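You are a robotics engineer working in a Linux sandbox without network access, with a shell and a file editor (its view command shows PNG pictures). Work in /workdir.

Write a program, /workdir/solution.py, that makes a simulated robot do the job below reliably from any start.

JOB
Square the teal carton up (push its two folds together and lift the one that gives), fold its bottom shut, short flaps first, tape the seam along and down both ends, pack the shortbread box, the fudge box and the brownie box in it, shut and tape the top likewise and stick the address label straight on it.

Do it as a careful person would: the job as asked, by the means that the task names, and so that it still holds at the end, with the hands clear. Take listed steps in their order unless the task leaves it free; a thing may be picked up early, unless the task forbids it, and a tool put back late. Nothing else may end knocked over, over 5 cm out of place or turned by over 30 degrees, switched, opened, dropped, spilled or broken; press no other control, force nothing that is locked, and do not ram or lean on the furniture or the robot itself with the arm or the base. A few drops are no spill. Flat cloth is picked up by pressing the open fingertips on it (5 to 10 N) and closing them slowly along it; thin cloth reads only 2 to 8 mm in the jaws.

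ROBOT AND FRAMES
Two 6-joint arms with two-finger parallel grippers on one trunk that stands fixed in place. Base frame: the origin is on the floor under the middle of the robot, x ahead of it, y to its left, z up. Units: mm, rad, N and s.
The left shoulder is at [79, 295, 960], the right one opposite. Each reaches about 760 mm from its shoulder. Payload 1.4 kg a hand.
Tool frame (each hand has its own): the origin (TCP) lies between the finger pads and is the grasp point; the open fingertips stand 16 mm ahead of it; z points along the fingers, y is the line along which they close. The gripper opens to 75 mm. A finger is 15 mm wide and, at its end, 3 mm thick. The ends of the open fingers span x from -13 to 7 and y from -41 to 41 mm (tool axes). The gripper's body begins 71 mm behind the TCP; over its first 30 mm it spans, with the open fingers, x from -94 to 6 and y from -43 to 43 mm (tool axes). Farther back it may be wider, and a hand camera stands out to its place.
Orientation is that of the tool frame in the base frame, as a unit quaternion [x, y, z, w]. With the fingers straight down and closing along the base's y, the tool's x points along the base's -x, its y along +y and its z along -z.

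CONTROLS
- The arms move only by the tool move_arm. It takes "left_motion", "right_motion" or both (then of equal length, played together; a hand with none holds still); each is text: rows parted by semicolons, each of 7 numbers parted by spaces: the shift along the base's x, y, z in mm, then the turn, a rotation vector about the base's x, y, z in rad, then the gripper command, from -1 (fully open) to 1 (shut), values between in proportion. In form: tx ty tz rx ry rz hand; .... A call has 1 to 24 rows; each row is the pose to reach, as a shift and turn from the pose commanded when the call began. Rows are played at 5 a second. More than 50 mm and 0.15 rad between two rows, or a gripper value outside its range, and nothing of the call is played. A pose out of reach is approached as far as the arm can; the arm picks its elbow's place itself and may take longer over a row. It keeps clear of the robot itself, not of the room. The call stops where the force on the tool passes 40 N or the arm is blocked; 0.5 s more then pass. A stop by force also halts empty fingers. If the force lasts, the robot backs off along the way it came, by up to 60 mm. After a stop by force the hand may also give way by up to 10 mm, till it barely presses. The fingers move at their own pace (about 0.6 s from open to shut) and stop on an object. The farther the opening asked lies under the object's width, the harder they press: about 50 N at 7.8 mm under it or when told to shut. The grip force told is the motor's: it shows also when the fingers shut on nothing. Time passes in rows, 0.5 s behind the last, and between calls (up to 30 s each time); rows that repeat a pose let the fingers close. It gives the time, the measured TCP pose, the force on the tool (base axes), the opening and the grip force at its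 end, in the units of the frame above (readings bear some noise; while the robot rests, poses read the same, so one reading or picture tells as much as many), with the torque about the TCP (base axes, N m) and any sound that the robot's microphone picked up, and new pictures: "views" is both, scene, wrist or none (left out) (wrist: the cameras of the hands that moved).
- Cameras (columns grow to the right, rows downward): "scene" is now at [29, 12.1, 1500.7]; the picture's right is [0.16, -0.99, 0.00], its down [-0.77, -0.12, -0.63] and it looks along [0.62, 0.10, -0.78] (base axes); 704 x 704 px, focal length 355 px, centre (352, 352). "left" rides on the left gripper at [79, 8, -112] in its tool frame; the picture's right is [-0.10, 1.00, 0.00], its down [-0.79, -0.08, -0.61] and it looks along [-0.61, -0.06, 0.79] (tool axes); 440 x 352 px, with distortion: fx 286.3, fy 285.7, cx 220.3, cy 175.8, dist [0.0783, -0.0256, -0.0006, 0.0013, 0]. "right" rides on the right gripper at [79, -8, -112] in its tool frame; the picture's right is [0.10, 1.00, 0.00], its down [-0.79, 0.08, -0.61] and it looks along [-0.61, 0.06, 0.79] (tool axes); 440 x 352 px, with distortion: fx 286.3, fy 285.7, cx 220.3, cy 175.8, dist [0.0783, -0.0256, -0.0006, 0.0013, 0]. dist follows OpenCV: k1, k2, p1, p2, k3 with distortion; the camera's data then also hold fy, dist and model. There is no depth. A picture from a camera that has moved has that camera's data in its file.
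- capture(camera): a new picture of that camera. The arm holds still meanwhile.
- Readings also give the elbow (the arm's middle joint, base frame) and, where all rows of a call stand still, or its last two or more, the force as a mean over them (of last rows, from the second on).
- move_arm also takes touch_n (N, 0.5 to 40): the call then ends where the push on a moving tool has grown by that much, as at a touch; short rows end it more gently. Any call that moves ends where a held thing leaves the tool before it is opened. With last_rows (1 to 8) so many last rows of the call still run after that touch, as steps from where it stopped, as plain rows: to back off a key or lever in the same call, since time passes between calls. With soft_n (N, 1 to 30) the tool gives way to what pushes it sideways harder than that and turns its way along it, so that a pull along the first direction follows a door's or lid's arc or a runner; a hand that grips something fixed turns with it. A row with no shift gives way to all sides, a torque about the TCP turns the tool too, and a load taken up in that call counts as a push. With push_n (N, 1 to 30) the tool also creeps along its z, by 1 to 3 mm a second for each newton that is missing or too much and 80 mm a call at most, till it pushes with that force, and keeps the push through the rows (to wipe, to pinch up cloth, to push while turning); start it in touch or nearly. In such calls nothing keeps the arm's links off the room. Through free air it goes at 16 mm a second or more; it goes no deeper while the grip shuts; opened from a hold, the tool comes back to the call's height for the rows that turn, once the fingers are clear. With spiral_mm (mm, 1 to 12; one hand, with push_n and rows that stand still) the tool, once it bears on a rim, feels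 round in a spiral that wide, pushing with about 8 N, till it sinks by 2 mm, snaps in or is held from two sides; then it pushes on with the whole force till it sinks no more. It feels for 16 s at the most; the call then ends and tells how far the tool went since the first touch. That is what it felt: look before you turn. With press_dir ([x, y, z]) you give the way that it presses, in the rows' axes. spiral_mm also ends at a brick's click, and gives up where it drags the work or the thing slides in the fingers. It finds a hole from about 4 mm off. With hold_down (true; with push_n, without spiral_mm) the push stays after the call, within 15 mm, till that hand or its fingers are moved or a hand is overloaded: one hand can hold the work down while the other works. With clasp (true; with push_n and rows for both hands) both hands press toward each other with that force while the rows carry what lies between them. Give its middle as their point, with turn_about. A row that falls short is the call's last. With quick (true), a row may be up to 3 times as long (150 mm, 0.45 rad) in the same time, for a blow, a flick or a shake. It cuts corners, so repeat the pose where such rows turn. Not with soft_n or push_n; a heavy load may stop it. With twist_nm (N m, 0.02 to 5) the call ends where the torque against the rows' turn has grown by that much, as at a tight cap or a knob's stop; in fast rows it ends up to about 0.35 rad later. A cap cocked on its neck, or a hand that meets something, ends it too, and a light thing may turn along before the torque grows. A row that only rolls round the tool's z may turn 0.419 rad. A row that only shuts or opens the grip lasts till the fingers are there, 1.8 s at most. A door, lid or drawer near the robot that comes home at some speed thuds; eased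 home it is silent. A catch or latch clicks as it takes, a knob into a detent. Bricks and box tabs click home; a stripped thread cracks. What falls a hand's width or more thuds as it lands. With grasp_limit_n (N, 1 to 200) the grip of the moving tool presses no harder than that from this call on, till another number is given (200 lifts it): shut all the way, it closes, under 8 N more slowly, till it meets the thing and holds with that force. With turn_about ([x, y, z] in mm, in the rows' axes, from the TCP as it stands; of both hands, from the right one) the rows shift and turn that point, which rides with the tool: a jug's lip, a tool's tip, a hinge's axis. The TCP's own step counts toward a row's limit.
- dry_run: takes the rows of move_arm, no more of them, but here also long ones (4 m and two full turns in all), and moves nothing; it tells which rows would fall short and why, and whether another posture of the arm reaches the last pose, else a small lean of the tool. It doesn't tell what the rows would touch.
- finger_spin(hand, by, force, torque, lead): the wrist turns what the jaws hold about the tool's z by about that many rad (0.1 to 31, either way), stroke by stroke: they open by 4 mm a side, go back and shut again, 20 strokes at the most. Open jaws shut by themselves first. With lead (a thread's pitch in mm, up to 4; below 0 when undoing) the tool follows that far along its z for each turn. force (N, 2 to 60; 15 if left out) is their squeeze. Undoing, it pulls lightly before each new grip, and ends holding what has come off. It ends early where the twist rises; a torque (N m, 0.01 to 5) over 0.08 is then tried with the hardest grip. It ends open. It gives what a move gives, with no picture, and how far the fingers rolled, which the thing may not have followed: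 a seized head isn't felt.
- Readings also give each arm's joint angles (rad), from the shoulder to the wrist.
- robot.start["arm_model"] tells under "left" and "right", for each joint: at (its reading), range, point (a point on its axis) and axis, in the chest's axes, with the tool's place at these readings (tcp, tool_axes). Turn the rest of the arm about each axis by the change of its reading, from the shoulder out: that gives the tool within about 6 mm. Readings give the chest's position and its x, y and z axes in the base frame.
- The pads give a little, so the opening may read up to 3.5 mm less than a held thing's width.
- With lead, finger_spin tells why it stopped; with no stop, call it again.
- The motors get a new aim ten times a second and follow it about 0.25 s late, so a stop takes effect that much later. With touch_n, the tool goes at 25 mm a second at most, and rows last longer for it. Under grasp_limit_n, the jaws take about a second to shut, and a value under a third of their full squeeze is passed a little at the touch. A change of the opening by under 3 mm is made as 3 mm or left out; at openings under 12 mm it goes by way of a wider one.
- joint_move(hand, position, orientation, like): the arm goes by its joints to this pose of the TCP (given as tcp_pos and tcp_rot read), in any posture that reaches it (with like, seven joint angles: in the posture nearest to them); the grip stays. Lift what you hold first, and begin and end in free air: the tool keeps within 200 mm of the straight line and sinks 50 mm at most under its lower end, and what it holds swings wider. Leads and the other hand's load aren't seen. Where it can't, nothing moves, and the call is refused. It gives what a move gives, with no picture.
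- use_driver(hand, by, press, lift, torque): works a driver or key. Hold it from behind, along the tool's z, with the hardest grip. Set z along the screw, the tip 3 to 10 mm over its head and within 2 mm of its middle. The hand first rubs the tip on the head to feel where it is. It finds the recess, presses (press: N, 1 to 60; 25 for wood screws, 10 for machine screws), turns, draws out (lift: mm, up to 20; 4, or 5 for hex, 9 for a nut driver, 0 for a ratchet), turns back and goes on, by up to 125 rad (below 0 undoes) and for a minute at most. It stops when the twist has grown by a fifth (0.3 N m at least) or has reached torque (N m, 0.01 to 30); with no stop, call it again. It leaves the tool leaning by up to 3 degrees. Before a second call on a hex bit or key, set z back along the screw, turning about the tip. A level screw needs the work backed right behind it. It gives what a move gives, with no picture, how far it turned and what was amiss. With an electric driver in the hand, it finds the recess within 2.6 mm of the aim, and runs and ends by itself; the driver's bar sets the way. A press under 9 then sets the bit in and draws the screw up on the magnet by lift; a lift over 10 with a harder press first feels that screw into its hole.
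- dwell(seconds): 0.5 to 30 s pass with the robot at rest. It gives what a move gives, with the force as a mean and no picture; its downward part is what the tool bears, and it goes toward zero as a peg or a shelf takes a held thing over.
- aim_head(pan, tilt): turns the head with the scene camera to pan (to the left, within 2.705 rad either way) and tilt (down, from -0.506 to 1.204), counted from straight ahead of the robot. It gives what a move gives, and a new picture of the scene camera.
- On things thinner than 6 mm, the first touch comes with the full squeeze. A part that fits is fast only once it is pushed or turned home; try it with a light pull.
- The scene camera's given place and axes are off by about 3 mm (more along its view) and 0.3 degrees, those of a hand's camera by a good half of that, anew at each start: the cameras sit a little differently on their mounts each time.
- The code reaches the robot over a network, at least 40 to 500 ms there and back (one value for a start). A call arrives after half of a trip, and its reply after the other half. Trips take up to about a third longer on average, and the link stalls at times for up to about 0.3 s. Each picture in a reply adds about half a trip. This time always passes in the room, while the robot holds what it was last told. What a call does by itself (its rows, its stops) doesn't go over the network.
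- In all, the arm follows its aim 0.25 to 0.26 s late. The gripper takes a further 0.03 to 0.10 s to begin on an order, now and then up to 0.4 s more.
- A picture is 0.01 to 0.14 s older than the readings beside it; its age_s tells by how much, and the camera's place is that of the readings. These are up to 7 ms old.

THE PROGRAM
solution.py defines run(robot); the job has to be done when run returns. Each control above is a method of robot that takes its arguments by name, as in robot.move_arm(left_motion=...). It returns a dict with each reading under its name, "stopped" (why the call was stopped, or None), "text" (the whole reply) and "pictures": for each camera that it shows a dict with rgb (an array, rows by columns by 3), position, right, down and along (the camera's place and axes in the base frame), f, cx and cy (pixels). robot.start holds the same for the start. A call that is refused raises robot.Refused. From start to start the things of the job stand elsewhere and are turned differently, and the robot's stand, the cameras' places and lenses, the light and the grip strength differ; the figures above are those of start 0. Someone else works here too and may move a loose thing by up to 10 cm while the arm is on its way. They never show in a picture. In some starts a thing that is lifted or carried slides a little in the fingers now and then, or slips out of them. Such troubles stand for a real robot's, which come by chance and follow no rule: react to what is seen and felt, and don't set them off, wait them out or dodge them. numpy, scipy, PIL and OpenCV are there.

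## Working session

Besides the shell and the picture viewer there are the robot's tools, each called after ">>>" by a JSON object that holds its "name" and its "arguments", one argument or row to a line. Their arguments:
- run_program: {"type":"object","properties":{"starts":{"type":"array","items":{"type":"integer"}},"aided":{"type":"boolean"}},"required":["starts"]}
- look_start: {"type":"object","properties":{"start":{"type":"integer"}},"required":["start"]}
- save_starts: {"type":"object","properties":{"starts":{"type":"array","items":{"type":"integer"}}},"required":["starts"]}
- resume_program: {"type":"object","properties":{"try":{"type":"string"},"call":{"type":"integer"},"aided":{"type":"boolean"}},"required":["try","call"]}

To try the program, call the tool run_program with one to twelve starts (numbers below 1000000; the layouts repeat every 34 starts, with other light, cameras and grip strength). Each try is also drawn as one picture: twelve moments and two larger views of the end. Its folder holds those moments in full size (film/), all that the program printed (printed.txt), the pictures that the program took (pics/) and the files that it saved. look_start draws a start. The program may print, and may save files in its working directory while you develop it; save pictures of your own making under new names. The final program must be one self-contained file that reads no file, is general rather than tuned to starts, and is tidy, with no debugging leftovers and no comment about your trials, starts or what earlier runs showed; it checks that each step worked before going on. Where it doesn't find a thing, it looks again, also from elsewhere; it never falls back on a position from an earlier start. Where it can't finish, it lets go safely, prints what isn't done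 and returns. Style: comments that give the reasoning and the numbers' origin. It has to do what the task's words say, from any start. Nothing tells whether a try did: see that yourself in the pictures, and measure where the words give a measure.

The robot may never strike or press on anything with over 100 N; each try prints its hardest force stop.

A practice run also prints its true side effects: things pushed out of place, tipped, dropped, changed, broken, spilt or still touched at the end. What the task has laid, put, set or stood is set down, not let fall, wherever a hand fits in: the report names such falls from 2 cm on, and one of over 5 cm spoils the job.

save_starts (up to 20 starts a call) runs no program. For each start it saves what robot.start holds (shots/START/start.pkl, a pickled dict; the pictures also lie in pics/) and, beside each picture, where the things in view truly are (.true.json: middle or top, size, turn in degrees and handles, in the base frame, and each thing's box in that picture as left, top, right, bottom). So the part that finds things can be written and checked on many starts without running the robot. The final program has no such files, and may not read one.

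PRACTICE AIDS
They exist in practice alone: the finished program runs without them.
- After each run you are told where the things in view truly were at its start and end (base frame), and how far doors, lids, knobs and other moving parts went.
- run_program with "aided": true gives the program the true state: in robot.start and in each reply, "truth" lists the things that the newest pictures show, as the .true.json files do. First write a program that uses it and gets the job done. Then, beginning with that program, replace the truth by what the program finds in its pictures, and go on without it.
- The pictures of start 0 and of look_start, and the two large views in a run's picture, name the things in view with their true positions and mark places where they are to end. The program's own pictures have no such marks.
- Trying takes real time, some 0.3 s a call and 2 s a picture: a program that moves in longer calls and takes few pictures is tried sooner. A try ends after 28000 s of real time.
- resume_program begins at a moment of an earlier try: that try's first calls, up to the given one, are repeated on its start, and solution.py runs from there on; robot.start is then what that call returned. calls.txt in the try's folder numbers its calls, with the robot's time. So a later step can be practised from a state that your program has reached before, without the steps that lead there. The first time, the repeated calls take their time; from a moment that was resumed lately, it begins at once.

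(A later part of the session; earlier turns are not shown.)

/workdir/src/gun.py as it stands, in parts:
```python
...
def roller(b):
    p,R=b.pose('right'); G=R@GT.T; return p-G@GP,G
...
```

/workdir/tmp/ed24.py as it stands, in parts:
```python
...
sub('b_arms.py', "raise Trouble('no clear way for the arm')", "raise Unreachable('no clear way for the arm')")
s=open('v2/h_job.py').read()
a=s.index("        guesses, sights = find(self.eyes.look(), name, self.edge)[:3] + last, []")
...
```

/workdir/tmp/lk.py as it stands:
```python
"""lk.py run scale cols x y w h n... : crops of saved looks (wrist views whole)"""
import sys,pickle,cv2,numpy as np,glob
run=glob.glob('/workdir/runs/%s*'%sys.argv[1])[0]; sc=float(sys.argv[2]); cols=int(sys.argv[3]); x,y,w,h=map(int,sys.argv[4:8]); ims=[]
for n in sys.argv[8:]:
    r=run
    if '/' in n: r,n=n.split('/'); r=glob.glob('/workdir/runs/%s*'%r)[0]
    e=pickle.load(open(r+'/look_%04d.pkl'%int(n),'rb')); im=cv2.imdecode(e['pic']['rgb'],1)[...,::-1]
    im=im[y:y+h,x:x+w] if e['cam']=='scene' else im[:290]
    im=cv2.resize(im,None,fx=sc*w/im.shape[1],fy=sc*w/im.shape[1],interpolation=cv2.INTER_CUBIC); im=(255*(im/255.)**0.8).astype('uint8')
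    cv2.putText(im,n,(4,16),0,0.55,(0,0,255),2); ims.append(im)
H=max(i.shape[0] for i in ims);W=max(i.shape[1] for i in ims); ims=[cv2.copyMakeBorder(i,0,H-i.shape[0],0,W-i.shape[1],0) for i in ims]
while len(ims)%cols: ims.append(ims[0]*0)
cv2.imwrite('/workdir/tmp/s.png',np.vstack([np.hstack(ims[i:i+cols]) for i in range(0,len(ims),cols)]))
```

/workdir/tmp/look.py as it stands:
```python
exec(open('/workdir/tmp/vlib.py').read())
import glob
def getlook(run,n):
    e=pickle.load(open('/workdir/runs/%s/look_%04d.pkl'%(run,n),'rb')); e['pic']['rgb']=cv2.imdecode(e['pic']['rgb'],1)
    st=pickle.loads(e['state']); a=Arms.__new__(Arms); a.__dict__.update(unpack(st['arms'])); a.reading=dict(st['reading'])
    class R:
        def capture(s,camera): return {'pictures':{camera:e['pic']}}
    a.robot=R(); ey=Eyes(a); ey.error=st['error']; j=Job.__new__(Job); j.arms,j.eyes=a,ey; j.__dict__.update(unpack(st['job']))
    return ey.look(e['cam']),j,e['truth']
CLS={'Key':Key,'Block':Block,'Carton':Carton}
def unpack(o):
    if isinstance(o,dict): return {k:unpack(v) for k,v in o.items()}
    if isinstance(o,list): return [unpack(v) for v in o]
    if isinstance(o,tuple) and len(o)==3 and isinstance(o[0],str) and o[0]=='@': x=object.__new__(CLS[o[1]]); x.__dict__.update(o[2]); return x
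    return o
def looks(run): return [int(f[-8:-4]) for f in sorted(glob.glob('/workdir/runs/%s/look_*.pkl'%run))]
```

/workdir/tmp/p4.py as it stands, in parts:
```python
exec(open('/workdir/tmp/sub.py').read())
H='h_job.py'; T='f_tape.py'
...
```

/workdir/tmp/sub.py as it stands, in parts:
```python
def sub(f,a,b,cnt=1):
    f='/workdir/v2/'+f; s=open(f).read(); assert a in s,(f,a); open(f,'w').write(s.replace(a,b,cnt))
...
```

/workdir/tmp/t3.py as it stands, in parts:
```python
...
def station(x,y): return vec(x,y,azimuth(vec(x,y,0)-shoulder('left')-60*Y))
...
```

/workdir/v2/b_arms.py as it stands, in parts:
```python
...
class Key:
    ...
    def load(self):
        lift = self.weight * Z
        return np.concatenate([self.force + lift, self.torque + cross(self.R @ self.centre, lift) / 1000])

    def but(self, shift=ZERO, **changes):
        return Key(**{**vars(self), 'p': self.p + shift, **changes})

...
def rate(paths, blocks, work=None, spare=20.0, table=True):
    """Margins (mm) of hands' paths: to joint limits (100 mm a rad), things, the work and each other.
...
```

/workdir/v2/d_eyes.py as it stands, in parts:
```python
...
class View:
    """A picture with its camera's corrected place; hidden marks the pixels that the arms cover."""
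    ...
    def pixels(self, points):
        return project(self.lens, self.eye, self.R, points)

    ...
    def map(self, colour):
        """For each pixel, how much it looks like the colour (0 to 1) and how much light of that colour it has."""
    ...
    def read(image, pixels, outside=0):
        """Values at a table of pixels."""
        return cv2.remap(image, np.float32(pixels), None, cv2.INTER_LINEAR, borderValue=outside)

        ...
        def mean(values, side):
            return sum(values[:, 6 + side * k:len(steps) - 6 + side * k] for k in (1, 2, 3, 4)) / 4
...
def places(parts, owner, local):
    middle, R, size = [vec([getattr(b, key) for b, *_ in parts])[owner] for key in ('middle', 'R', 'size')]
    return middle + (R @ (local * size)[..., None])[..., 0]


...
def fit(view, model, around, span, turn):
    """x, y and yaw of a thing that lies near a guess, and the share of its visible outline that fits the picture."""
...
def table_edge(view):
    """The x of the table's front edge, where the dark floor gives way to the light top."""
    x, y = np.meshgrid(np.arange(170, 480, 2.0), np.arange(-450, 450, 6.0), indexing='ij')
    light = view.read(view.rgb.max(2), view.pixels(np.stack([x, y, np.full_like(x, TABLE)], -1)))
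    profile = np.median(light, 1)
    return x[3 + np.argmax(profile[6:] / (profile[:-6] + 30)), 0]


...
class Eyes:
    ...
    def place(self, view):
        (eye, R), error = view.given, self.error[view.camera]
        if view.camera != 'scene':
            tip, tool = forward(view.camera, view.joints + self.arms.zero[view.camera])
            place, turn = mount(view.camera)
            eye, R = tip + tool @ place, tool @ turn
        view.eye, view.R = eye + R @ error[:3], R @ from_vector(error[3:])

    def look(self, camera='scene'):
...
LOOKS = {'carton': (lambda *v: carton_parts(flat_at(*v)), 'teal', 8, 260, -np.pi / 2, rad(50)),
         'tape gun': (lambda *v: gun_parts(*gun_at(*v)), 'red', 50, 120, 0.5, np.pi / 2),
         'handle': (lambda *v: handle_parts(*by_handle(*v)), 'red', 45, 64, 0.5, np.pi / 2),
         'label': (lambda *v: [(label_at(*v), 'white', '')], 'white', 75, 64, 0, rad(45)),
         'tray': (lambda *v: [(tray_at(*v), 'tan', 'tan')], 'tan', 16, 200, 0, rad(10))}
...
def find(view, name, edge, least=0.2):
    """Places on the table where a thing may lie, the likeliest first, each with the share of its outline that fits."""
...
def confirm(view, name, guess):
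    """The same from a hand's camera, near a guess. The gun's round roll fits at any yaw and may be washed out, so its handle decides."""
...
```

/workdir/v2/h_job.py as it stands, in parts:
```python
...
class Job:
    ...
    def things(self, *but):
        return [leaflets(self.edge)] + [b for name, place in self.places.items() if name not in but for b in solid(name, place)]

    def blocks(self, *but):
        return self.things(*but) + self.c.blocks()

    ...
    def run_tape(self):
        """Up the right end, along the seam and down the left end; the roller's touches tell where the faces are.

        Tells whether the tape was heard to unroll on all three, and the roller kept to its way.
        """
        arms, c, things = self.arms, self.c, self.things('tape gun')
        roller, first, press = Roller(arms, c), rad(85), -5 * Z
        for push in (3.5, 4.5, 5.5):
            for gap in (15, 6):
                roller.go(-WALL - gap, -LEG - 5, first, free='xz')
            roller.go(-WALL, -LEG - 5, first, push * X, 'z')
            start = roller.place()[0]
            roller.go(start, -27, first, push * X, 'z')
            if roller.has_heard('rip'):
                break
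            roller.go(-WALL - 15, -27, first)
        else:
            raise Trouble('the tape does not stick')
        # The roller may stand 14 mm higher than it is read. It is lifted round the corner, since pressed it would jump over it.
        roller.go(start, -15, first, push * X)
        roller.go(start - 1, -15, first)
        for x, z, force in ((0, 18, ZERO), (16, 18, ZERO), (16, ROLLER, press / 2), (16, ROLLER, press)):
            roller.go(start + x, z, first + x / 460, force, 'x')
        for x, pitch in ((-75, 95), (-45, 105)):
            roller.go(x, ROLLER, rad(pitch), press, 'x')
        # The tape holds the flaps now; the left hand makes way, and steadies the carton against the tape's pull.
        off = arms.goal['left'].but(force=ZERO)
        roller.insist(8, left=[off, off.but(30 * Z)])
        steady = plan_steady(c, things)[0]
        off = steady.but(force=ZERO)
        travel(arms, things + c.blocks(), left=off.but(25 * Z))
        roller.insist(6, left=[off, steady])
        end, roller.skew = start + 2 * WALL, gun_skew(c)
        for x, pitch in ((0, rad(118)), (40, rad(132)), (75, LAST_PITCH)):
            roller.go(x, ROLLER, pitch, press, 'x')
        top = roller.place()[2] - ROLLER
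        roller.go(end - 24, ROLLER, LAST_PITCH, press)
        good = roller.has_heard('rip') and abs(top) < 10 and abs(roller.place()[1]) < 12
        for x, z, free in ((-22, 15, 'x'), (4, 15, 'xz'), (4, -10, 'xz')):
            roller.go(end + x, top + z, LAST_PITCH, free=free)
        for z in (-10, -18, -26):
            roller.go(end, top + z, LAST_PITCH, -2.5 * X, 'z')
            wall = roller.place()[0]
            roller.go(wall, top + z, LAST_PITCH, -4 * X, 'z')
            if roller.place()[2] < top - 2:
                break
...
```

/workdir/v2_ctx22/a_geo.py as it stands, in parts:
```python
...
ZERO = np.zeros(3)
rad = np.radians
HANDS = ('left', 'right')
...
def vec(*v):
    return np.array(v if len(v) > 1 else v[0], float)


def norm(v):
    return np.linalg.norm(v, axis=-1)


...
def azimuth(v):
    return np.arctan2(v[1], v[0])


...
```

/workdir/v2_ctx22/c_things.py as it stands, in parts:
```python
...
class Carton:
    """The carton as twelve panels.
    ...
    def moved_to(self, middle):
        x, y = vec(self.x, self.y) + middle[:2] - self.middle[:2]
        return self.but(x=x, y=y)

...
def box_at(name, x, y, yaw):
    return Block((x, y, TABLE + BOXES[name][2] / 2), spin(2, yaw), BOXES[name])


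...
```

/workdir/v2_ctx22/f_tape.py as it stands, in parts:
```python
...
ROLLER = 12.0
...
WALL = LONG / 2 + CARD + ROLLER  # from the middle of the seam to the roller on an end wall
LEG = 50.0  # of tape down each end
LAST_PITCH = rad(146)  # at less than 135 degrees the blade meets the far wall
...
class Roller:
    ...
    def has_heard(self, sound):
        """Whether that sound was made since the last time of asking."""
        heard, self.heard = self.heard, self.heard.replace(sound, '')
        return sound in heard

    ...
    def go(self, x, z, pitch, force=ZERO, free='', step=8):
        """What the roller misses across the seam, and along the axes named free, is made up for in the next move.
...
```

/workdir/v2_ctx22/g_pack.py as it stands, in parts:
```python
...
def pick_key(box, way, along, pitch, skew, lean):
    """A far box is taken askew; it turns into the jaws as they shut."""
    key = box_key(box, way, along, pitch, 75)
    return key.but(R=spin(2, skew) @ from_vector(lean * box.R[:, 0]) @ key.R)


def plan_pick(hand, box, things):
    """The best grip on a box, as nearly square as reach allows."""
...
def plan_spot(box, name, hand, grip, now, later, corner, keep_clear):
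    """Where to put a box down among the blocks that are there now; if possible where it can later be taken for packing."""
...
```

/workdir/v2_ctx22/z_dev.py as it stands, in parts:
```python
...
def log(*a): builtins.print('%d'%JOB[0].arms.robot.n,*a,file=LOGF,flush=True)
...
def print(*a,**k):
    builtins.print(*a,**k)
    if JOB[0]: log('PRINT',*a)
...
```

```bash
cd /workdir; python3 tmp/lk.py 126_start267 1 3 0 0 440 352 647 650 658 694 771 782; grep -n 'locate label' runs/126_start267/log.txt; sed -n 1,260p v2/d_eyes.py
```

```text
4:32 locate label 498,163,-10 true 496,172,815,-8
454:743 locate label 524,155,-10 true 496,172,815,-8
469:782 locate label 495,160,-11 true 497,172,815,-8


# ------------------------------------------------------------------ vision
# A thing is a list of parts: (block, colour of its two z faces, colour of its other faces).
# It is found by laying that model over the picture and drawing its outline onto the colour edges.

# Hue and its spread (degrees) and the saturation that counts in full, measured after white balance.
COLOURS = {'teal': (180, 28, 0.3), 'yellow': (47, 18, 0.3), 'pink': (335, 30, 0.14), 'blue': (213, 18, 0.17),
           'red': (2, 20, 0.3), 'tan': (29, 20, 0.25)}


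def project(lens, eye, R, points):
    fx, fy, cx, cy, (k1, k2, p1, p2, k3) = lens
    local = (points - eye) @ R
    u, v = np.moveaxis(local[..., :2] / np.maximum(local[..., 2:], 1), -1, 0)
    r2 = np.minimum(u * u + v * v, 1.5)
    gain = 1 + r2 * (k1 + r2 * (k2 + r2 * k3))
    return np.stack([fx * (u * gain + 2 * p1 * u * v + p2 * (r2 + 2 * u * u)) + cx,
                     fy * (v * gain + 2 * p2 * u * v + p1 * (r2 + 2 * v * v)) + cy], -1)


def first_hit(eye, rays, parts):
    """The colour that each ray meets first ('' for none), how many ray lengths away, and on which part."""
    R = vec([b.R for b, *_ in parts])
    start = vec([(eye - b.middle) @ b.R for b, *_ in parts])[:, None]
    half = vec([b.size / 2 for b, *_ in parts])[:, None]
    along = rays @ R + 1e-12
    enter, leave = (-np.sign(along) * half - start) / along, (np.sign(along) * half - start) / along
    depth = np.where((enter.max(2) < leave.min(2)) & (enter.max(2) > 0), enter.max(2), np.inf)
    nearest, each = depth.argmin(0), np.arange(len(rays))
    colours = np.array([part[1:] for part in parts], 'U8')[nearest, 1 * (enter[nearest, each].argmax(1) != 2)]
    return np.where(np.isfinite(depth.min(0)), colours, ''), depth.min(0), nearest


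class View:
    """A picture with its camera's corrected place; hidden marks the pixels that the arms cover."""

    def __init__(self, picture, eye, R):
        self.eye, self.R = eye, R
        # The given centre counts from the picture's corner, the array from its first pixel's middle.
        self.lens = (picture['f'], picture.get('fy', picture['f']), picture['cx'] - 0.5, picture['cy'] - 0.5, picture.get('dist', [0] * 5))
        rgb = cv2.GaussianBlur(np.float32(picture['rgb']), (0, 0), 0.6)
        # The table, the fingers and the walls are grey: they give the white balance.
        sample = rgb[::4, ::4].reshape(-1, 3)
        grey = sample[(np.ptp(sample, axis=1) < 0.25 * sample.max(1)) & (sample.min(1) > 60) & (sample.max(1) < 245)]
        cast = np.median(grey / grey.mean(1, keepdims=True), 0) if len(grey) > 100 else np.ones(3)
        # Highlights are squeezed toward pure white whatever the cast, so they are spread out again first.
        self.rgb = np.float32(np.stack([np.interp(rgb[..., i], (0, 190, 235, 255), (0, 190 / k, 245 / k ** 0.6, 300)) for i, k in enumerate(cast)], -1))
        self.hidden = np.zeros(rgb.shape[:2], np.uint8)
        self.maps = {}

    def pixels(self, points):
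        return project(self.lens, self.eye, self.R, points)

    def hide_balls(self, centres, radii):
        depth = (centres - self.eye) @ self.R[:, 2]
        for centre, radius, d in zip(centres, radii, depth):
            if d > radius + 20:
                size = self.lens[0] * (radius + 8) * norm(centre - self.eye) / d ** 2
                cv2.circle(self.hidden, tuple(np.int32(self.pixels(centre)).tolist()), int(size), 1, -1)

    def hide_hull(self, points):
        hull = cv2.convexHull(np.int32(self.pixels(points)))
        cv2.fillConvexPoly(self.hidden, hull, 1)
        cv2.polylines(self.hidden, [hull], True, 1, 9)

    def daylight(self, blue):
        """How blue the window makes the table nearby: only pale patches wider than a box's face count."""
        width = int(45 * self.lens[0] / (self.eye[2] - TABLE))
        pale = cv2.blur(np.float32(blue * (blue < 0.4)), (5, 5))
        return cv2.blur(cv2.dilate(cv2.erode(pale, np.ones((width,) * 2)), np.ones((6 * width,) * 2)), (2 * width,) * 2)

    def map(self, colour):
        """For each pixel, how much it looks like the colour (0 to 1) and how much light of that colour it has."""
        if colour not in self.maps:
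            r, g, b = cv2.split(self.rgb)
            across, up, bright = r - (g + b) / 2, 0.866 * (g - b), (r + g + b) / 3
            strength = np.hypot(across, up) / (bright + 15)
            if colour == 'white':
                like = np.clip(1.5 - strength / 0.16, 0, 1) * np.clip(bright / 255, 0, 1) ** 2
                light = np.minimum(np.minimum(r, g), b) ** 3 / 255 ** 2  # the feeder under the label is nearly as bright
            else:
                hue, spread, full = COLOURS[colour]
                off = wrap(np.degrees(np.arctan2(up, across)) - hue, 360) / spread
                tint = self.daylight(strength * (abs(off) < 1.5)) if colour == 'blue' else 0
                like = np.clip(1.5 - 1.5 * off ** 2, 0, 1) * np.clip(1.4 * (strength - tint) / full - 0.4, 0, 1)
                light = across * np.cos(rad(hue)) + up * np.sin(rad(hue)) - tint * (bright + 15)
                if colour == 'teal':  # in daylight the bright table is bluish enough to outdo the dark card
                    light = light - abs(up)
            self.maps[colour] = np.float32(like), np.float32(np.maximum(light, 0))
        return self.maps[colour]

    @staticmethod
    def read(image, pixels, outside=0):
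        """Values at a table of pixels."""
        return cv2.remap(image, np.float32(pixels), None, cv2.INTER_LINEAR, borderValue=outside)

    def seen(self, pixels):
        return self.read(self.hidden, pixels, 1) == 0

    def outline(self, parts, spacing):
        """Points on the parts' edges, about so many pixels apart, that border on one of the colours.

        Gives for each its part, its place in that part, the way out of the colour (3D, one pixel long) and the colour.
        """
        owner, local, along = [], [], []
        for i, (block, *_) in enumerate(parts):
            scale = self.lens[0] / norm(block.middle - self.eye)
            for k in range(3):
                count = int(round(block.size[k] * scale / spacing))
                shares = (np.arange(count) + 0.5) / max(count, 1) - 0.5
                points = [np.roll([s, a, b], k) for s in shares for a in (-0.5, 0.5) for b in (-0.5, 0.5)]
                owner, local, along = owner + [i] * len(points), local + points, along + [block.R[:, k]] * len(points)
        owner, local = np.array(owner, int), vec(local).reshape(-1, 3)
        rays = places(parts, owner, local) - self.eye
        out = unit(np.cross(vec(along).reshape(-1, 3), rays)) * norm(rays)[:, None] / self.lens[0]
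        (plus, d1, _), (minus, d2, _) = [first_hit(self.eye, rays + s * 0.05 * out, parts) for s in (1, -1)]
        on_top = abs(np.minimum(d1, d2) - 1) < 0.002
        found = []
        for sign, inner, outer in ((1, minus, plus), (-1, plus, minus)):
            # Narrow gaps don't show, and narrow strips of a part mostly lie in the shade; but a flap's pale cut edge does show.
            within, _, part = first_hit(self.eye, rays - sign * 5 * unit(out), parts)
            beside, beyond = [first_hit(self.eye, rays + sign * far * out, parts)[0] for far in (0.9, 2.5)]
            keep = on_top & ~np.isin(inner, ('', 'cut')) & (inner != outer) & (within == inner) & (part == owner) & ((beyond != inner) | (beside == 'cut'))
            found.append((owner[keep], local[keep], sign * out[keep], inner[keep]))
        return [np.concatenate(column) for column in zip(*found)]

    def edges(self, parts, reach, spacing=6):
        """Where the outline's points are in the picture, looking so many pixels to both sides.

        Gives part, place, normal, the pixel found, and whether one was.
        """
        owner, local, out, colour = self.outline(parts, spacing)
        points = places(parts, owner, local)
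        here = self.pixels(points)
        normal = unit(self.pixels(points + out) - here)
        steps = np.arange(-reach - 3, reach + 3.1, 0.5)
        lines = here[:, None] + steps[:, None] * normal[:, None]
        keep = self.seen(lines)[:, len(steps) // 2 - 6:len(steps) // 2 + 7].all(1) if len(lines) else np.zeros(0, bool)
        owner, local, normal, here, lines, colour = [v[keep] for v in (owner, local, normal, here, lines, colour)]
        if not len(lines):
            return owner, local, normal, here, np.zeros(0, bool)
        like, light = np.zeros((2,) + lines.shape[:2])
        for name in set(colour):
            like[colour == name], light[colour == name] = [self.read(m, lines[colour == name]) for m in self.map(name)]

        def mean(values, side):
            return sum(values[:, 6 + side * k:len(steps) - 6 + side * k] for k in (1, 2, 3, 4)) / 4
        drop = mean(like, -1) * (mean(light, -1) - mean(light, 1)) / (mean(light, -1) + 15)
        drop = drop * self.seen(lines + 3 * normal[:, None])[:, 6:-6]
        best = np.argmax(drop * (1 - 0.3 * abs(steps[6:-6]) / reach), 1)
        # To a fraction of a pixel, the edge is the centre of the light's fall nearby.
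        around = best[:, None] + np.arange(1, 11)
        fall = np.minimum(np.diff(np.take_along_axis(light, around, 1), axis=1), 0) ** 2 + 1e-6
        shift = (fall * (steps[around[:, 1:]] - 0.25)).sum(1) / fall.sum(1)
        return owner, local, normal, here + shift[:, None] * normal, drop[np.arange(len(best)), best] > 0.15

    def likeness(self, parts, moves, grain=1.0):
        """How well the picture shows the parts' outline, for each of the moves (functions of points)."""
        owner, local, out, colour = self.outline(parts, 8 * grain)
        points, total, count = places(parts, owner, local), 0, 0
        for name in set(colour):
            like = cv2.GaussianBlur(self.map(name)[0], (0, 0), 1.2 * grain)
            inner, outer = [self.pixels(moves((points + s * grain * out)[colour == name])) for s in (-1.5, 3.5)]
            seen = self.seen(inner) & self.seen(outer)
            total = total + (seen * (self.read(like, inner) - self.read(like, outer))).sum(1)
            count = count + seen.sum(1)
        return total / np.maximum(count, 0.6 * len(points) + 1)

    def coverage(self, parts):
        """The share of the parts' outline that is in the picture and not behind an arm."""
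        owner, local, *_ = self.outline(parts, 6)
        return self.seen(self.pixels(places(parts, owner, local))[None]).mean() if len(owner) else 0.0

    def amount(self, colour, points):
        """How much the visible ones of these points look like the colour."""
        pixels = self.pixels(vec(points).reshape(1, -1, 3))
        seen = self.seen(pixels)
        return (self.read(self.map(colour)[0], pixels) * seen).sum() / max(seen.sum(), 1)


def places(parts, owner, local):
    middle, R, size = [vec([getattr(b, key) for b, *_ in parts])[owner] for key in ('middle', 'R', 'size')]
    return middle + (R @ (local * size)[..., None])[..., 0]


def refine(views, stage, first, doubt, reaches, grain=0.5, start=None):
    """The numbers that lay the model best over the pictures, and for each the share of its outline that is there.

    stage(x) gives the parts, and may place the views' cameras; doubt tells how well the first guess is known.
    """
    first, doubt = vec(first), vec(doubt)
    x = vec(first if start is None else start)
    for reach in reaches:
        parts = stage(x)
        edges = [view.edges(parts, reach) for view in views]

        def misses(x):
            parts = stage(x)
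            return np.concatenate([((view.pixels(places(parts, owner, local)) - pixel) * normal).sum(1)
                                   for view, (owner, local, normal, pixel, _) in zip(views, edges)])
        miss, found = misses(x), np.concatenate([e[4] for e in edges])
        slope = np.column_stack([(misses(x + 0.001 * d) - miss) * 1000 for d in np.diag(doubt)])
        step = np.zeros(len(x))
        for scale in np.geomspace(reach, max(grain, reach / 4), 6):
            weight = found / (1 + ((miss + slope @ step) / scale) ** 2) / (3 * grain) ** 2  # neighbours err alike
            step = -np.linalg.solve(slope.T * weight @ slope + np.eye(len(x)), slope.T * weight @ miss + (x - first) / doubt)
        x = x + step * doubt
    good = np.split(found & (abs(misses(x)) < 2.4 * grain), np.cumsum([len(e[4]) for e in edges])[:-1])
    return x, vec([g.sum() / max(len(g), 12) for g in good])


def search(view, model, around, span, turn, grain):
    """The likeliest x, y and yaw for model(x, y, yaw), within span (mm) and turn (rad) of a guess: one for each range of yaws."""
    middle = vec(*around[:2], TABLE)
    pace = 2.5 * grain * norm(middle - view.eye) / view.lens[0]
    size = max(norm(b.corners()[:, :2] - around[:2]).max() for b, *_ in model(*around))
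    line = np.linspace(-span, span, 2 * int(span / pace) + 1)
    shifts = vec([[x, y, 0] for x in line for y in line])
    yaws = around[2] + np.linspace(-turn, turn, 2 * int(turn * size / pace) + 1)
    found = []
    for group in np.array_split(yaws, min(len(yaws), 1 + int(6 * turn))):  # the outline hardly changes within a third of a radian
        parts = model(*around[:2], group.mean())
        for yaws in np.array_split(group, 1 + len(group) * len(shifts) // 20000):
            turns = spin(2, group.mean() - yaws)
            like = view.likeness(parts, lambda p: (((p - middle) @ turns)[:, None] + middle + shifts[:, None]).reshape(-1, *p.shape), grain)
            like = like - np.tile(0.02 * (norm(shifts) / span) ** 2, len(yaws))  # where the picture leaves it open, the guess holds
            i, j = divmod(np.argmax(like), len(shifts))
            found.append((np.max(like), *(around[:2] + shifts[j, :2]), yaws[i]))
    return vec(sorted(found, reverse=True))[:, 1:]


def spots(view, colour, height, size, edge):
    """Where on the table, at that height, a colour stands out most within a square of the size.

    In glare the table's own rim looks white, so white counts only well within it.
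    """
    x, y = np.meshgrid(np.arange(edge - 20, edge + DEPTH + 20, 4.0), np.arange(-720, 560, 4.0), indexing='ij')
    pixels = view.pixels(np.stack([x, y, np.full_like(x, TABLE + height)], -1))
    like = view.read(view.map(colour)[0], pixels) * view.seen(pixels)
    amount = cv2.blur(like, (size // 4,) * 2, borderType=cv2.BORDER_CONSTANT)
    amount = cv2.GaussianBlur(amount - cv2.blur(like, (size // 2,) * 2, borderType=cv2.BORDER_REPLICATE), (0, 0), size / 24)
    if colour == 'white':
        amount[(x < edge + 100) | (y < -300)] = 0
    found = []
    while len(found) < 4 and amount.max() > 0.002:
        i = np.unravel_index(amount.argmax(), x.shape)
        found.append((x[i], y[i]))
        amount[np.hypot(x - x[i], y - y[i]) < 0.8 * size] = 0
    return found


def fit(view, model, around, span, turn):
    """x, y and yaw of a thing that lies near a guess, and the share of its visible outline that fits the picture."""
    grain = max(1, 1.5 * view.lens[0] / norm(vec(*around[:2], TABLE) - view.eye))  # no finer than 1.5 mm

    def stage(v):  # a flat view also shows by how much its camera's height is off
        return [(block.placed(v[3] * Z, np.eye(3)), *colours) for block, *colours in model(*v[:3])]
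    found = [refine([view], stage, np.r_[first, 0], (10, 10, 0.2, 1.5), np.int32(grain * vec(5, 3, 2.4)), 0.6 * grain)
             for first in search(view, model, vec(around), span, turn, grain)[:4]]
```

View /workdir/tmp/s.png

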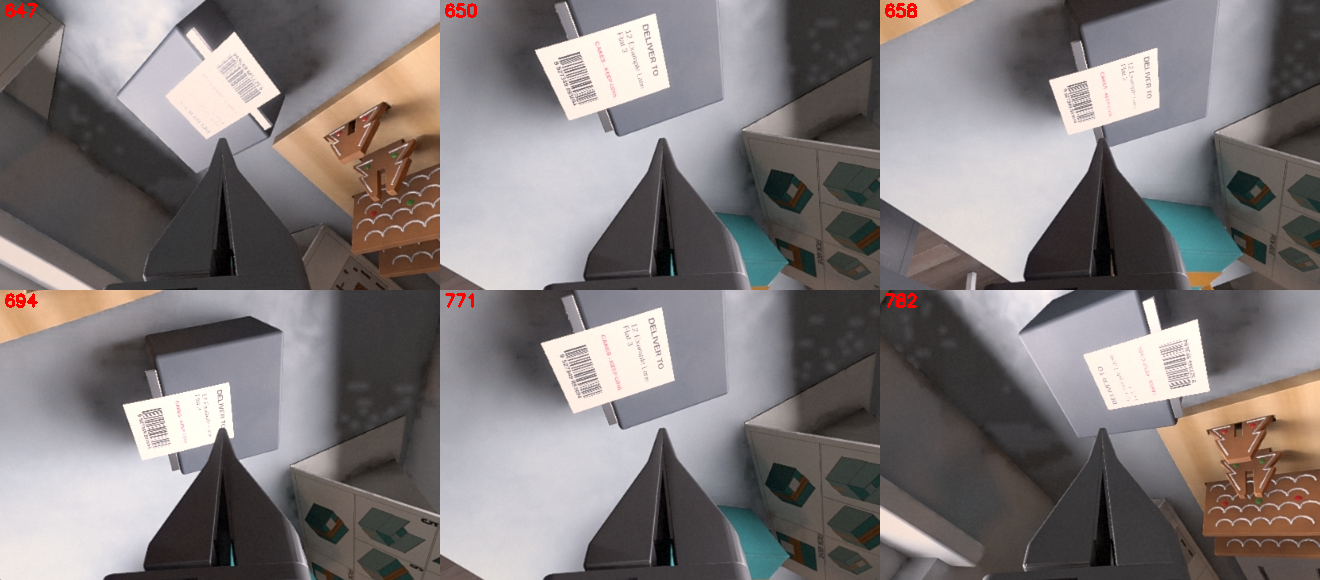

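```bash
cd /workdir; sed -n 260,330p v2/d_eyes.py; cat > tmp/t1.py <<'E'
exec(open('/workdir/tmp/look.py').read())
np.set_printoptions(precision=2,suppress=True,linewidth=150)
ims=[]
for n in (647,650,658,694,771,782):
    view,job,truth=getlook('126_start267',n)
    like,light=view.map('white')
    p=view.pixels(vec(515,160,815)).astype(int); print(n,view.rgb[p[1]-5:p[1]+5,p[0]-5:p[0]+5].max((0,1)),fit(view,LOOKS['label'][0],vec(496,161,-0.18),30,0.3))
    ims.append(np.vstack([like*255,light/2]))
cv2.imwrite('/workdir/tmp/s.png',cv2.resize(np.hstack(ims).clip(0,255).astype(np.uint8),None,fx=.6,fy=.6))
E
OMP_NUM_THREADS=1 python3 tmp/t1.py
```

```text
             for first in search(view, model, vec(around), span, turn, grain)[:4]]
    x, shares = max(found, key=lambda fitted: fitted[1][0])
    return x[:3], shares[0]


def table_edge(view):
    """The x of the table's front edge, where the dark floor gives way to the light top."""
    x, y = np.meshgrid(np.arange(170, 480, 2.0), np.arange(-450, 450, 6.0), indexing='ij')
    light = view.read(view.rgb.max(2), view.pixels(np.stack([x, y, np.full_like(x, TABLE)], -1)))
    profile = np.median(light, 1)
    return x[3 + np.argmax(profile[6:] / (profile[:-6] + 30)), 0]


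def mount(hand):
    """A hand camera's place and axes in the tool's axes, from the fingertips, as the robot's data give them."""
    place = vec(79, 7.9 * SIDE[hand], -128.3)
    along = vec(0, 0, -25.6) - place
    return place, axes(along, x=cross(along, Z))


FINGER = vec([[x, y, -back] for back, x0 in ((0, -8), (22, -25), (70, -92)) for x in (x0, 7) for y in (0, 3 + 0.29 * back)])
LIMB_BALLS = vec([[0, 0, z, 62] for z in (0, 70, 140, 210)])  # the upper arm


class Eyes:
    """The three cameras. The scene camera's head is aimed once, so that its error stays the same."""

    def __init__(self, arms):
        self.arms = arms
        self.error = {camera: np.zeros(6) for camera in ('scene',) + HANDS}  # of each one's place and axes

    def place(self, view):
        (eye, R), error = view.given, self.error[view.camera]
        if view.camera != 'scene':
            tip, tool = forward(view.camera, view.joints + self.arms.zero[view.camera])
            place, turn = mount(view.camera)
            eye, R = tip + tool @ place, tool @ turn
        view.eye, view.R = eye + R @ error[:3], R @ from_vector(error[3:])

    def look(self, camera='scene'):
        arms = self.arms
        picture = arms.note(arms.robot.capture(camera=camera))['pictures'][camera]
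        view = View(picture, vec(picture['position']), axes(vec(picture['along']), x=vec(picture['right'])))
        view.camera, view.given = camera, (view.eye, view.R)
        view.joints = None if camera == 'scene' else arms.read_joints(camera)
        self.place(view)
        for hand in HANDS:
            q, width = arms.joints(hand), arms.opening(hand)
            (top, upper), _, _, (tip, R) = links(hand, q)
            for side in (-1, 1):
                if camera in (hand, 'scene') or (tip - view.eye) @ view.R[:, 2] > 110:
                    view.hide_hull(tip + ((FINGER + width / 2 * Y) * (1, side, 1)) @ R.T)
            if hand == camera:
                view.hidden[266:] = 1  # the gripper's body
            else:
                view.hide_balls(arm_balls(hand, q[None], vec([width]))[0], np.minimum(RADII, 52))
                view.hide_balls(top + LIMB_BALLS[:, :3] @ upper.T, LIMB_BALLS[:, 3])
        return view

    def calibrate(self, views, flat):
        """The joints' zero errors and the cameras', from pictures of the flat carton."""
        errors = *self.error.values(), *self.arms.zero.values()

        def stage(x):
            for error, value in zip(errors, x[3:].reshape(5, 6)):
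                error[:] = value
            for view in views:
                self.place(view)
            return carton_parts(flat.but(x=x[0], y=x[1], yaw=x[2]))
        # The scene camera is up to 25 mm off along its view. Its one picture counts as four, since its edges are the sharpest.
        scene, camera, joints = np.r_[3, 3, 15, rad([0.3] * 3)], np.r_[1.2, 1.2, 1.8, rad([0.15] * 3)], rad([1, 1, 1, 2.5, 2.5, 3.5])
647 [299.98 245.76 223.31] (array([493.71, 159.34,  -0.18]), np.float64(0.4444444444444444))
650 [300.   285.77 244.67] (array([496.02, 158.65,  -0.18]), np.float64(1.0))
658 [300.   266.98 234.41] (array([509.66, 171.37,  -0.21]), np.float64(0.07462686567164178))
694 [299.99 299.96 271.09] (array([496.06, 160.17,  -0.18]), np.float64(1.0))
771 [299.99 278.86 238.2 ] (array([496.6 , 158.64,  -0.18]), np.float64(1.0))
782 [299.99 273.49 235.79] (array([495.19, 159.94,  -0.18]), np.float64(0.9850746268656716))
```

View /workdir/tmp/s.png

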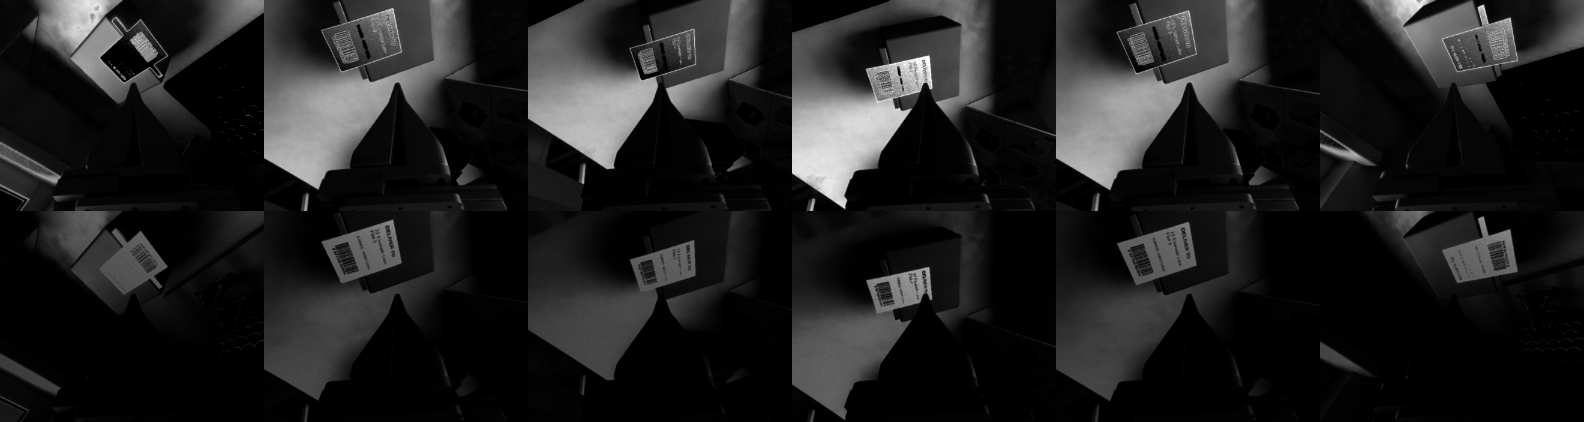

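```bash
cd /workdir; grep -n -A28 '^def find' v2/d_eyes.py; cat > tmp/t2.py <<'E'
import sys,re
exec(open('/workdir/tmp/look.py').read())
old=View.map
def mk(kind):
    def m(self,colour):
        if colour!='white' or kind==0: return old(self,colour)
        if colour not in self.maps:
            r,g,b=cv2.split(self.rgb); bright=(r+g+b)/3
            c=np.minimum(self.rgb,250); r1,g1,b1=cv2.split(c)
            strength=np.hypot(r1-(g1+b1)/2,0.866*(g1-b1))/(bright+15)
            like=np.clip(1.5-strength/0.16,0,1)*np.clip(bright/(255 if kind==1 else 275),0,1)**2
            self.maps[colour]=np.float32(like),np.float32(self.rgb.min(2)**3/255**2)
        return self.maps[colour]
    return m
runs=sorted(glob.glob('/workdir/runs/12[3-6]_start*'))[int(sys.argv[1])::2]
res={0:[],1:[],2:[]}; sc={0:[],1:[],2:[]}
rng=np.random.default_rng(0)
for d in runs:
    run=d.split('/')[-1]; L=open(d+'/log.txt').read()
    ms=re.findall(r'(\d+) locate label (-?\d+),(-?\d+),(-?\d+)',L)
    if not ms: continue
    ns=[(int(m[0]),vec(int(m[1]),int(m[2]),rad(int(m[3])))) for m in ms]
    if run=='126_start267': ns=[(n,vec(495,160,-.18)) for n in (32,647,650,658,694,771,782)]
    for n,p in ns:
        try: view,job,_=getlook(run,n)
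        except Exception as e: continue
        g=p+vec(*rng.uniform(-20,20,2),rng.uniform(-.1,.1)); out=[]
        for k in res:
            View.map=mk(k); view.maps={}
            pl,sh=confirm(view,'label',g); res[k].append((norm((pl-p)[:2])<6)*sh)
        if min(r[-1] for r in res.values())<0.7: print(run,n,[round(r[-1],2) for r in res.values()])
    n=looks(run)[0]; view,job,_=getlook(run,n); edge=table_edge(view)
    for k in sc:
        View.map=mk(k); view.maps={}
        f=find(view,'label',edge,0)[:3]; sc[k].append(next((i for i,(pl,sh) in enumerate(f) if norm((pl-ns[0][1])[:2])<40),9))
for k in res: print(k,len(res[k]),np.mean(res[k]).round(3),(vec(res[k])<.7).sum(),sc[k])
E
(OMP_NUM_THREADS=1 timeout 400 python3 tmp/t2.py 0 > tmp/o0.txt 2>&1 &); (OMP_NUM_THREADS=1 timeout 400 python3 tmp/t2.py 1 > tmp/o1.txt 2>&1 &)
python3 - <<'E'
exec(open('/workdir/tmp/sub.py').read())
sub('h_job.py',"""        for push in (3.5, 4.5, 5.5):
            for gap in (15, 6):
                roller.go(-WALL - gap, -LEG - 5, first, free='xz')
            roller.go(-WALL, -LEG - 5, first, push * X, 'z')
            start = roller.place()[0]
            roller.go(start, -27, first, push * X, 'z')
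            if roller.has_heard('rip'):
                break
""","""        for push in (5, 6, 7):
            for gap in (15, 6):
                roller.go(-WALL - gap, -LEG - 5, first, free='xz')
            roller.go(-WALL, -LEG - 5, first, push * X, 'z')
            roller.has_heard('snap')  # an earlier piece may end here
            start = roller.place()[0]
            roller.go(start, -27, first, push * X, 'z')
            if roller.has_heard('rip') and not roller.has_heard('snap'):
                break
""")
sub('h_job.py',"""        # The roller may stand 14 mm higher than it is read. It is lifted round the corner, since pressed it would jump over it.
        roller.go(start, -15, first, push * X)
        roller.go(start - 1, -15, first)
        for x, z, force in ((0, 18, ZERO), (16, 18, ZERO), (16, ROLLER, press / 2), (16, ROLLER, press)):
            roller.go(start + x, z, first + x / 460, force, 'x')
        for x, pitch in ((-75, 95), (-45, 105)):
            roller.go(x, ROLLER, rad(pitch), press, 'x')
""","""        # The strip breaks where the roller skips some 25 mm, so it is pressed right up to the corner and lifted round only that.
        for x, z, force in ((0, -15, push * X), (0, -2, 3.5 * X), (-1, -2, ZERO)):
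            roller.go(start + x, z, first, force)
        for x, z, force in ((0, 18, ZERO), (19, 18, ZERO), (19, ROLLER, press / 2), (19, ROLLER, press)):
            roller.go(start + x, z, first + x / 460, force, 'x')
        level = min(roller.place()[2], ROLLER)  # the roller may stand up to 15 mm higher than it is read
        for x, pitch in ((start + 22, 88), (-75, 95), (-45, 105)):
            roller.go(x, level, rad(pitch), press, 'x')
""")
sub('h_job.py',"""            roller.go(x, ROLLER, pitch, press, 'x')
        top = roller.place()[2] - ROLLER
        roller.go(end - 24, ROLLER, LAST_PITCH, press)
        good = roller.has_heard('rip') and abs(top) < 10 and""","""            roller.go(x, level, pitch, press, 'x')
        top = roller.place()[2] - ROLLER
        roller.go(end - 24, level, LAST_PITCH, press)
        good = roller.has_heard('rip') and -18 < top < 10 and""")
E
grep -h 'roll 9[0-9],12\|roll 1[01][0-9],-[01][0-9],146\|roll 1[01][0-9],-[0-9],146' runs/126_start{272,273,283,240}/log.txt | cut -c1-70 | head -40
```

```text
423:def find(view, name, edge, least=0.2):
424-    """Places on the table where a thing may lie, the likeliest first, each with the share of its outline that fits."""
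425-    model, colour, height, size, yaw, turn = LOOKS[name]
426-    found = [fit_whole(view, model, (*spot, yaw), 0.2 * size + 15, turn) for spot in spots(view, colour, height, size, edge)]
427-    if name == 'tape gun' and max([share for _, share in found], default=0) < 0.5:
428-        found += [(by_handle(*place), 0.8 * share) for place, share in find(view, 'handle', edge)]
429-    return sorted([f for f in found if f[1] >= least], key=lambda f: -f[1])
430-
431-
432-def confirm(view, name, guess):
433-    """The same from a hand's camera, near a guess. The gun's round roll fits at any yaw and may be washed out, so its handle decides."""
434-    place, share = fit_whole(view, LOOKS[name][0], guess, 30, np.pi / 2 if name in BOXES else 0.3)
435-    if name != 'tape gun':
436-        return place, share
437-    if view.coverage(handle_parts(*place)) > 0.5:
438-        share = min(share, 0.3 + fit(view, handle_parts, place, 8, 0.05)[1])
439-    alone, good = fit_whole(view, handle_parts, guess, 30, 0.3)
440-    return (place, share) if share > 0.7 * good else (alone, 0.7 * good)
441-
442-
443-def fit_carton(view, c, span, turn):
444-    """The carton near where it is thought to be, with the angles of the flaps that stand up.
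445-
446-    Until its short flaps are folded, it may spring back out of square.
447-    """
448-    flaps = [name for name, angle in c.flaps.items() if c.turns % 2 and name[0] == upper_end(c) and angle < rad(65)]
449-    flaps += [(BOTTOM, 'back')] * bool(c.turns == 0 and c.flaps[BOTTOM, 'back'])
450-    loose = (BOTTOM, 'left') in flaps or (c.turns == 0 and c.shear > rad(15))
451-
257   roll 94,12,146 93,-2,10  rip
261   roll 118,-11,146 108,5,-9
262   roll 107,-11,146 106,-2,-9  rip
493   roll 92,12,146 92,-1,10  rip
494   roll 94,12,146 92,-3,15
497   roll 116,-12,146 106,8,-9
498   roll 105,-12,146 104,-1,-11  rip
322   roll 90,12,146 90,-3,10  rip
323   roll 92,12,146 92,-3,12
325   roll 118,-12,146 120,-3,-9
326   roll 114,-12,146 105,4,-10  rip
327   roll 105,-12,146 100,-1,-9
536   roll 116,-10,146 118,-1,-10
537   roll 112,-10,146 105,3,-7
538   roll 105,-10,146 104,-3,-10  rip
261   roll 96,12,146 97,0,10  rip
266   roll 112,-11,146 111,-2,-9  rip
478   roll 95,12,146 97,-1,11  rip
482   roll 119,-11,146 111,6,-8
483   roll 110,-11,146 109,-3,-8  rip
285   roll 94,12,146 106,2,-13  rip
289   roll 118,-14,146 103,9,-9
290   roll 103,-14,146 99,-5,-10  rip
491   roll 93,12,146 93,-1,12  rip
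495   roll 117,-10,146 110,4,-9
496   roll 109,-10,146 109,-5,-8  rip
```

```bash
cd /workdir; cat tmp/o0.txt tmp/o1.txt; cat > tmp/t1.py <<'E'
exec(open('/workdir/tmp/look.py').read())
np.set_printoptions(precision=2,suppress=True,linewidth=150)
view,job,truth=getlook('126_start250',164)
name='brownie box'; job.places[name]=vec(644,-237,rad(-95)); print(job.places,job.c.middle,job.c.yaw,job.corner,job.station,job.edge)
now=job.blocks(name); box=box_at(name,*job.places[name])
standing=Carton(0,0,job.station[2],3,np.pi/2).moved_to(job.station); later=job.things(name)+standing.blocks()
for hand in HANDS: print(hand,plan_pick(hand,box,now))
for grip in ((1,-18,-.8),(1,-12,-.87),(1,-18,-.5),(1,-18,-.2),(1,0,0),(-1,18,.7),(-1,10,.3)):
    m=max(rate({'right':[k,k.but(50*Z)]},now,spare=60).min() for sk in (-.38,0,.38) for ln in (-.08,0,.08) for k in [pick_key(box,*grip,sk,ln)])
    s,w=plan_spot(box,name,'right',grip,now,later,job.corner,job.keep_clear); print(grip,round(m),s.middle,np.degrees(azimuth(s.R[:,0])),w)
E
OMP_NUM_THREADS=1 python3 tmp/t1.py;  python3 tmp/lk.py 126_start250 3 2 220 170 330 230 $(python3 -c "
exec(open('/workdir/tmp/look.py').read())
print(*[n for n in looks('126_start250') if pickle.load(open('/workdir/runs/126_start250/look_%04d.pkl'%n,'rb'))['cam']=='scene' and n in range(150,180) or n==455][-2:])")
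```

```text
0 34 0.947 0 [0, 0, 0, 0, 0, 0, 0, 0, 0, 0, 0, 0, 0, 0, 0, 0, 0, 0, 0, 0, 0, 0, 0, 0]
1 34 0.947 0 [0, 0, 0, 0, 0, 0, 0, 0, 0, 0, 0, 0, 0, 0, 0, 0, 0, 0, 0, 0, 0, 0, 0, 0]
2 34 0.947 0 [0, 0, 0, 0, 0, 0, 0, 0, 0, 0, 0, 0, 0, 0, 0, 0, 0, 0, 0, 0, 0, 0, 0, 0]
{'tray': array([550.52, 258.93,  -0.  ]), 'label': array([526.12,  17.6 ,  -0.23]), 'shortbread box': array([417.7 ,  35.21,  -0.34]), 'fudge box': array([426.91, 112.89,  -0.09]), 'tape gun': array([ 460.27, -587.01,    0.61]), 'brownie box': array([ 644.  , -237.  ,   -1.66])} [ 482.78 -297.88  746.12] -1.4904447056747099 [ 350.   -687.01] [ 495.   -190.     -0.86] 350.0
left (1, array([-18.  ,   0.7 ,   0.38,   0.08]), array([-135.37,  -18.81,   17.01,  125.  ,   34.5 ,   -7.8 ]))
right (1, array([-17.53,  -0.8 ,  -0.38,  -0.  ]), array([ 24.18,   5.79,  38.36, 125.  ,  33.  ,  29.14]))
(1, -18, -0.8) 6 [520.   112.99 758.  ] 180.0 -137.07761742785792
(1, -12, -0.87) 4 [520.   112.99 758.  ] 180.0 -133.76688309982276
(1, -18, -0.5) -3 [380.   192.99 758.  ] -80.00000000000003 -183.46069990372553
(1, -18, -0.2) -74 [380.   192.99 758.  ] 80.0 -597.0001642657518
(1, 0, 0) -59 [380.   192.99 758.  ] 100.0 -365.16497417018695
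(-1, 18, 0.7) -2 [380.   192.99 758.  ] -80.00000000000003 -230.33800084279585
(-1, 10, 0.3) 2 [380.   192.99 758.  ] -80.00000000000003 -207.935754673512
```

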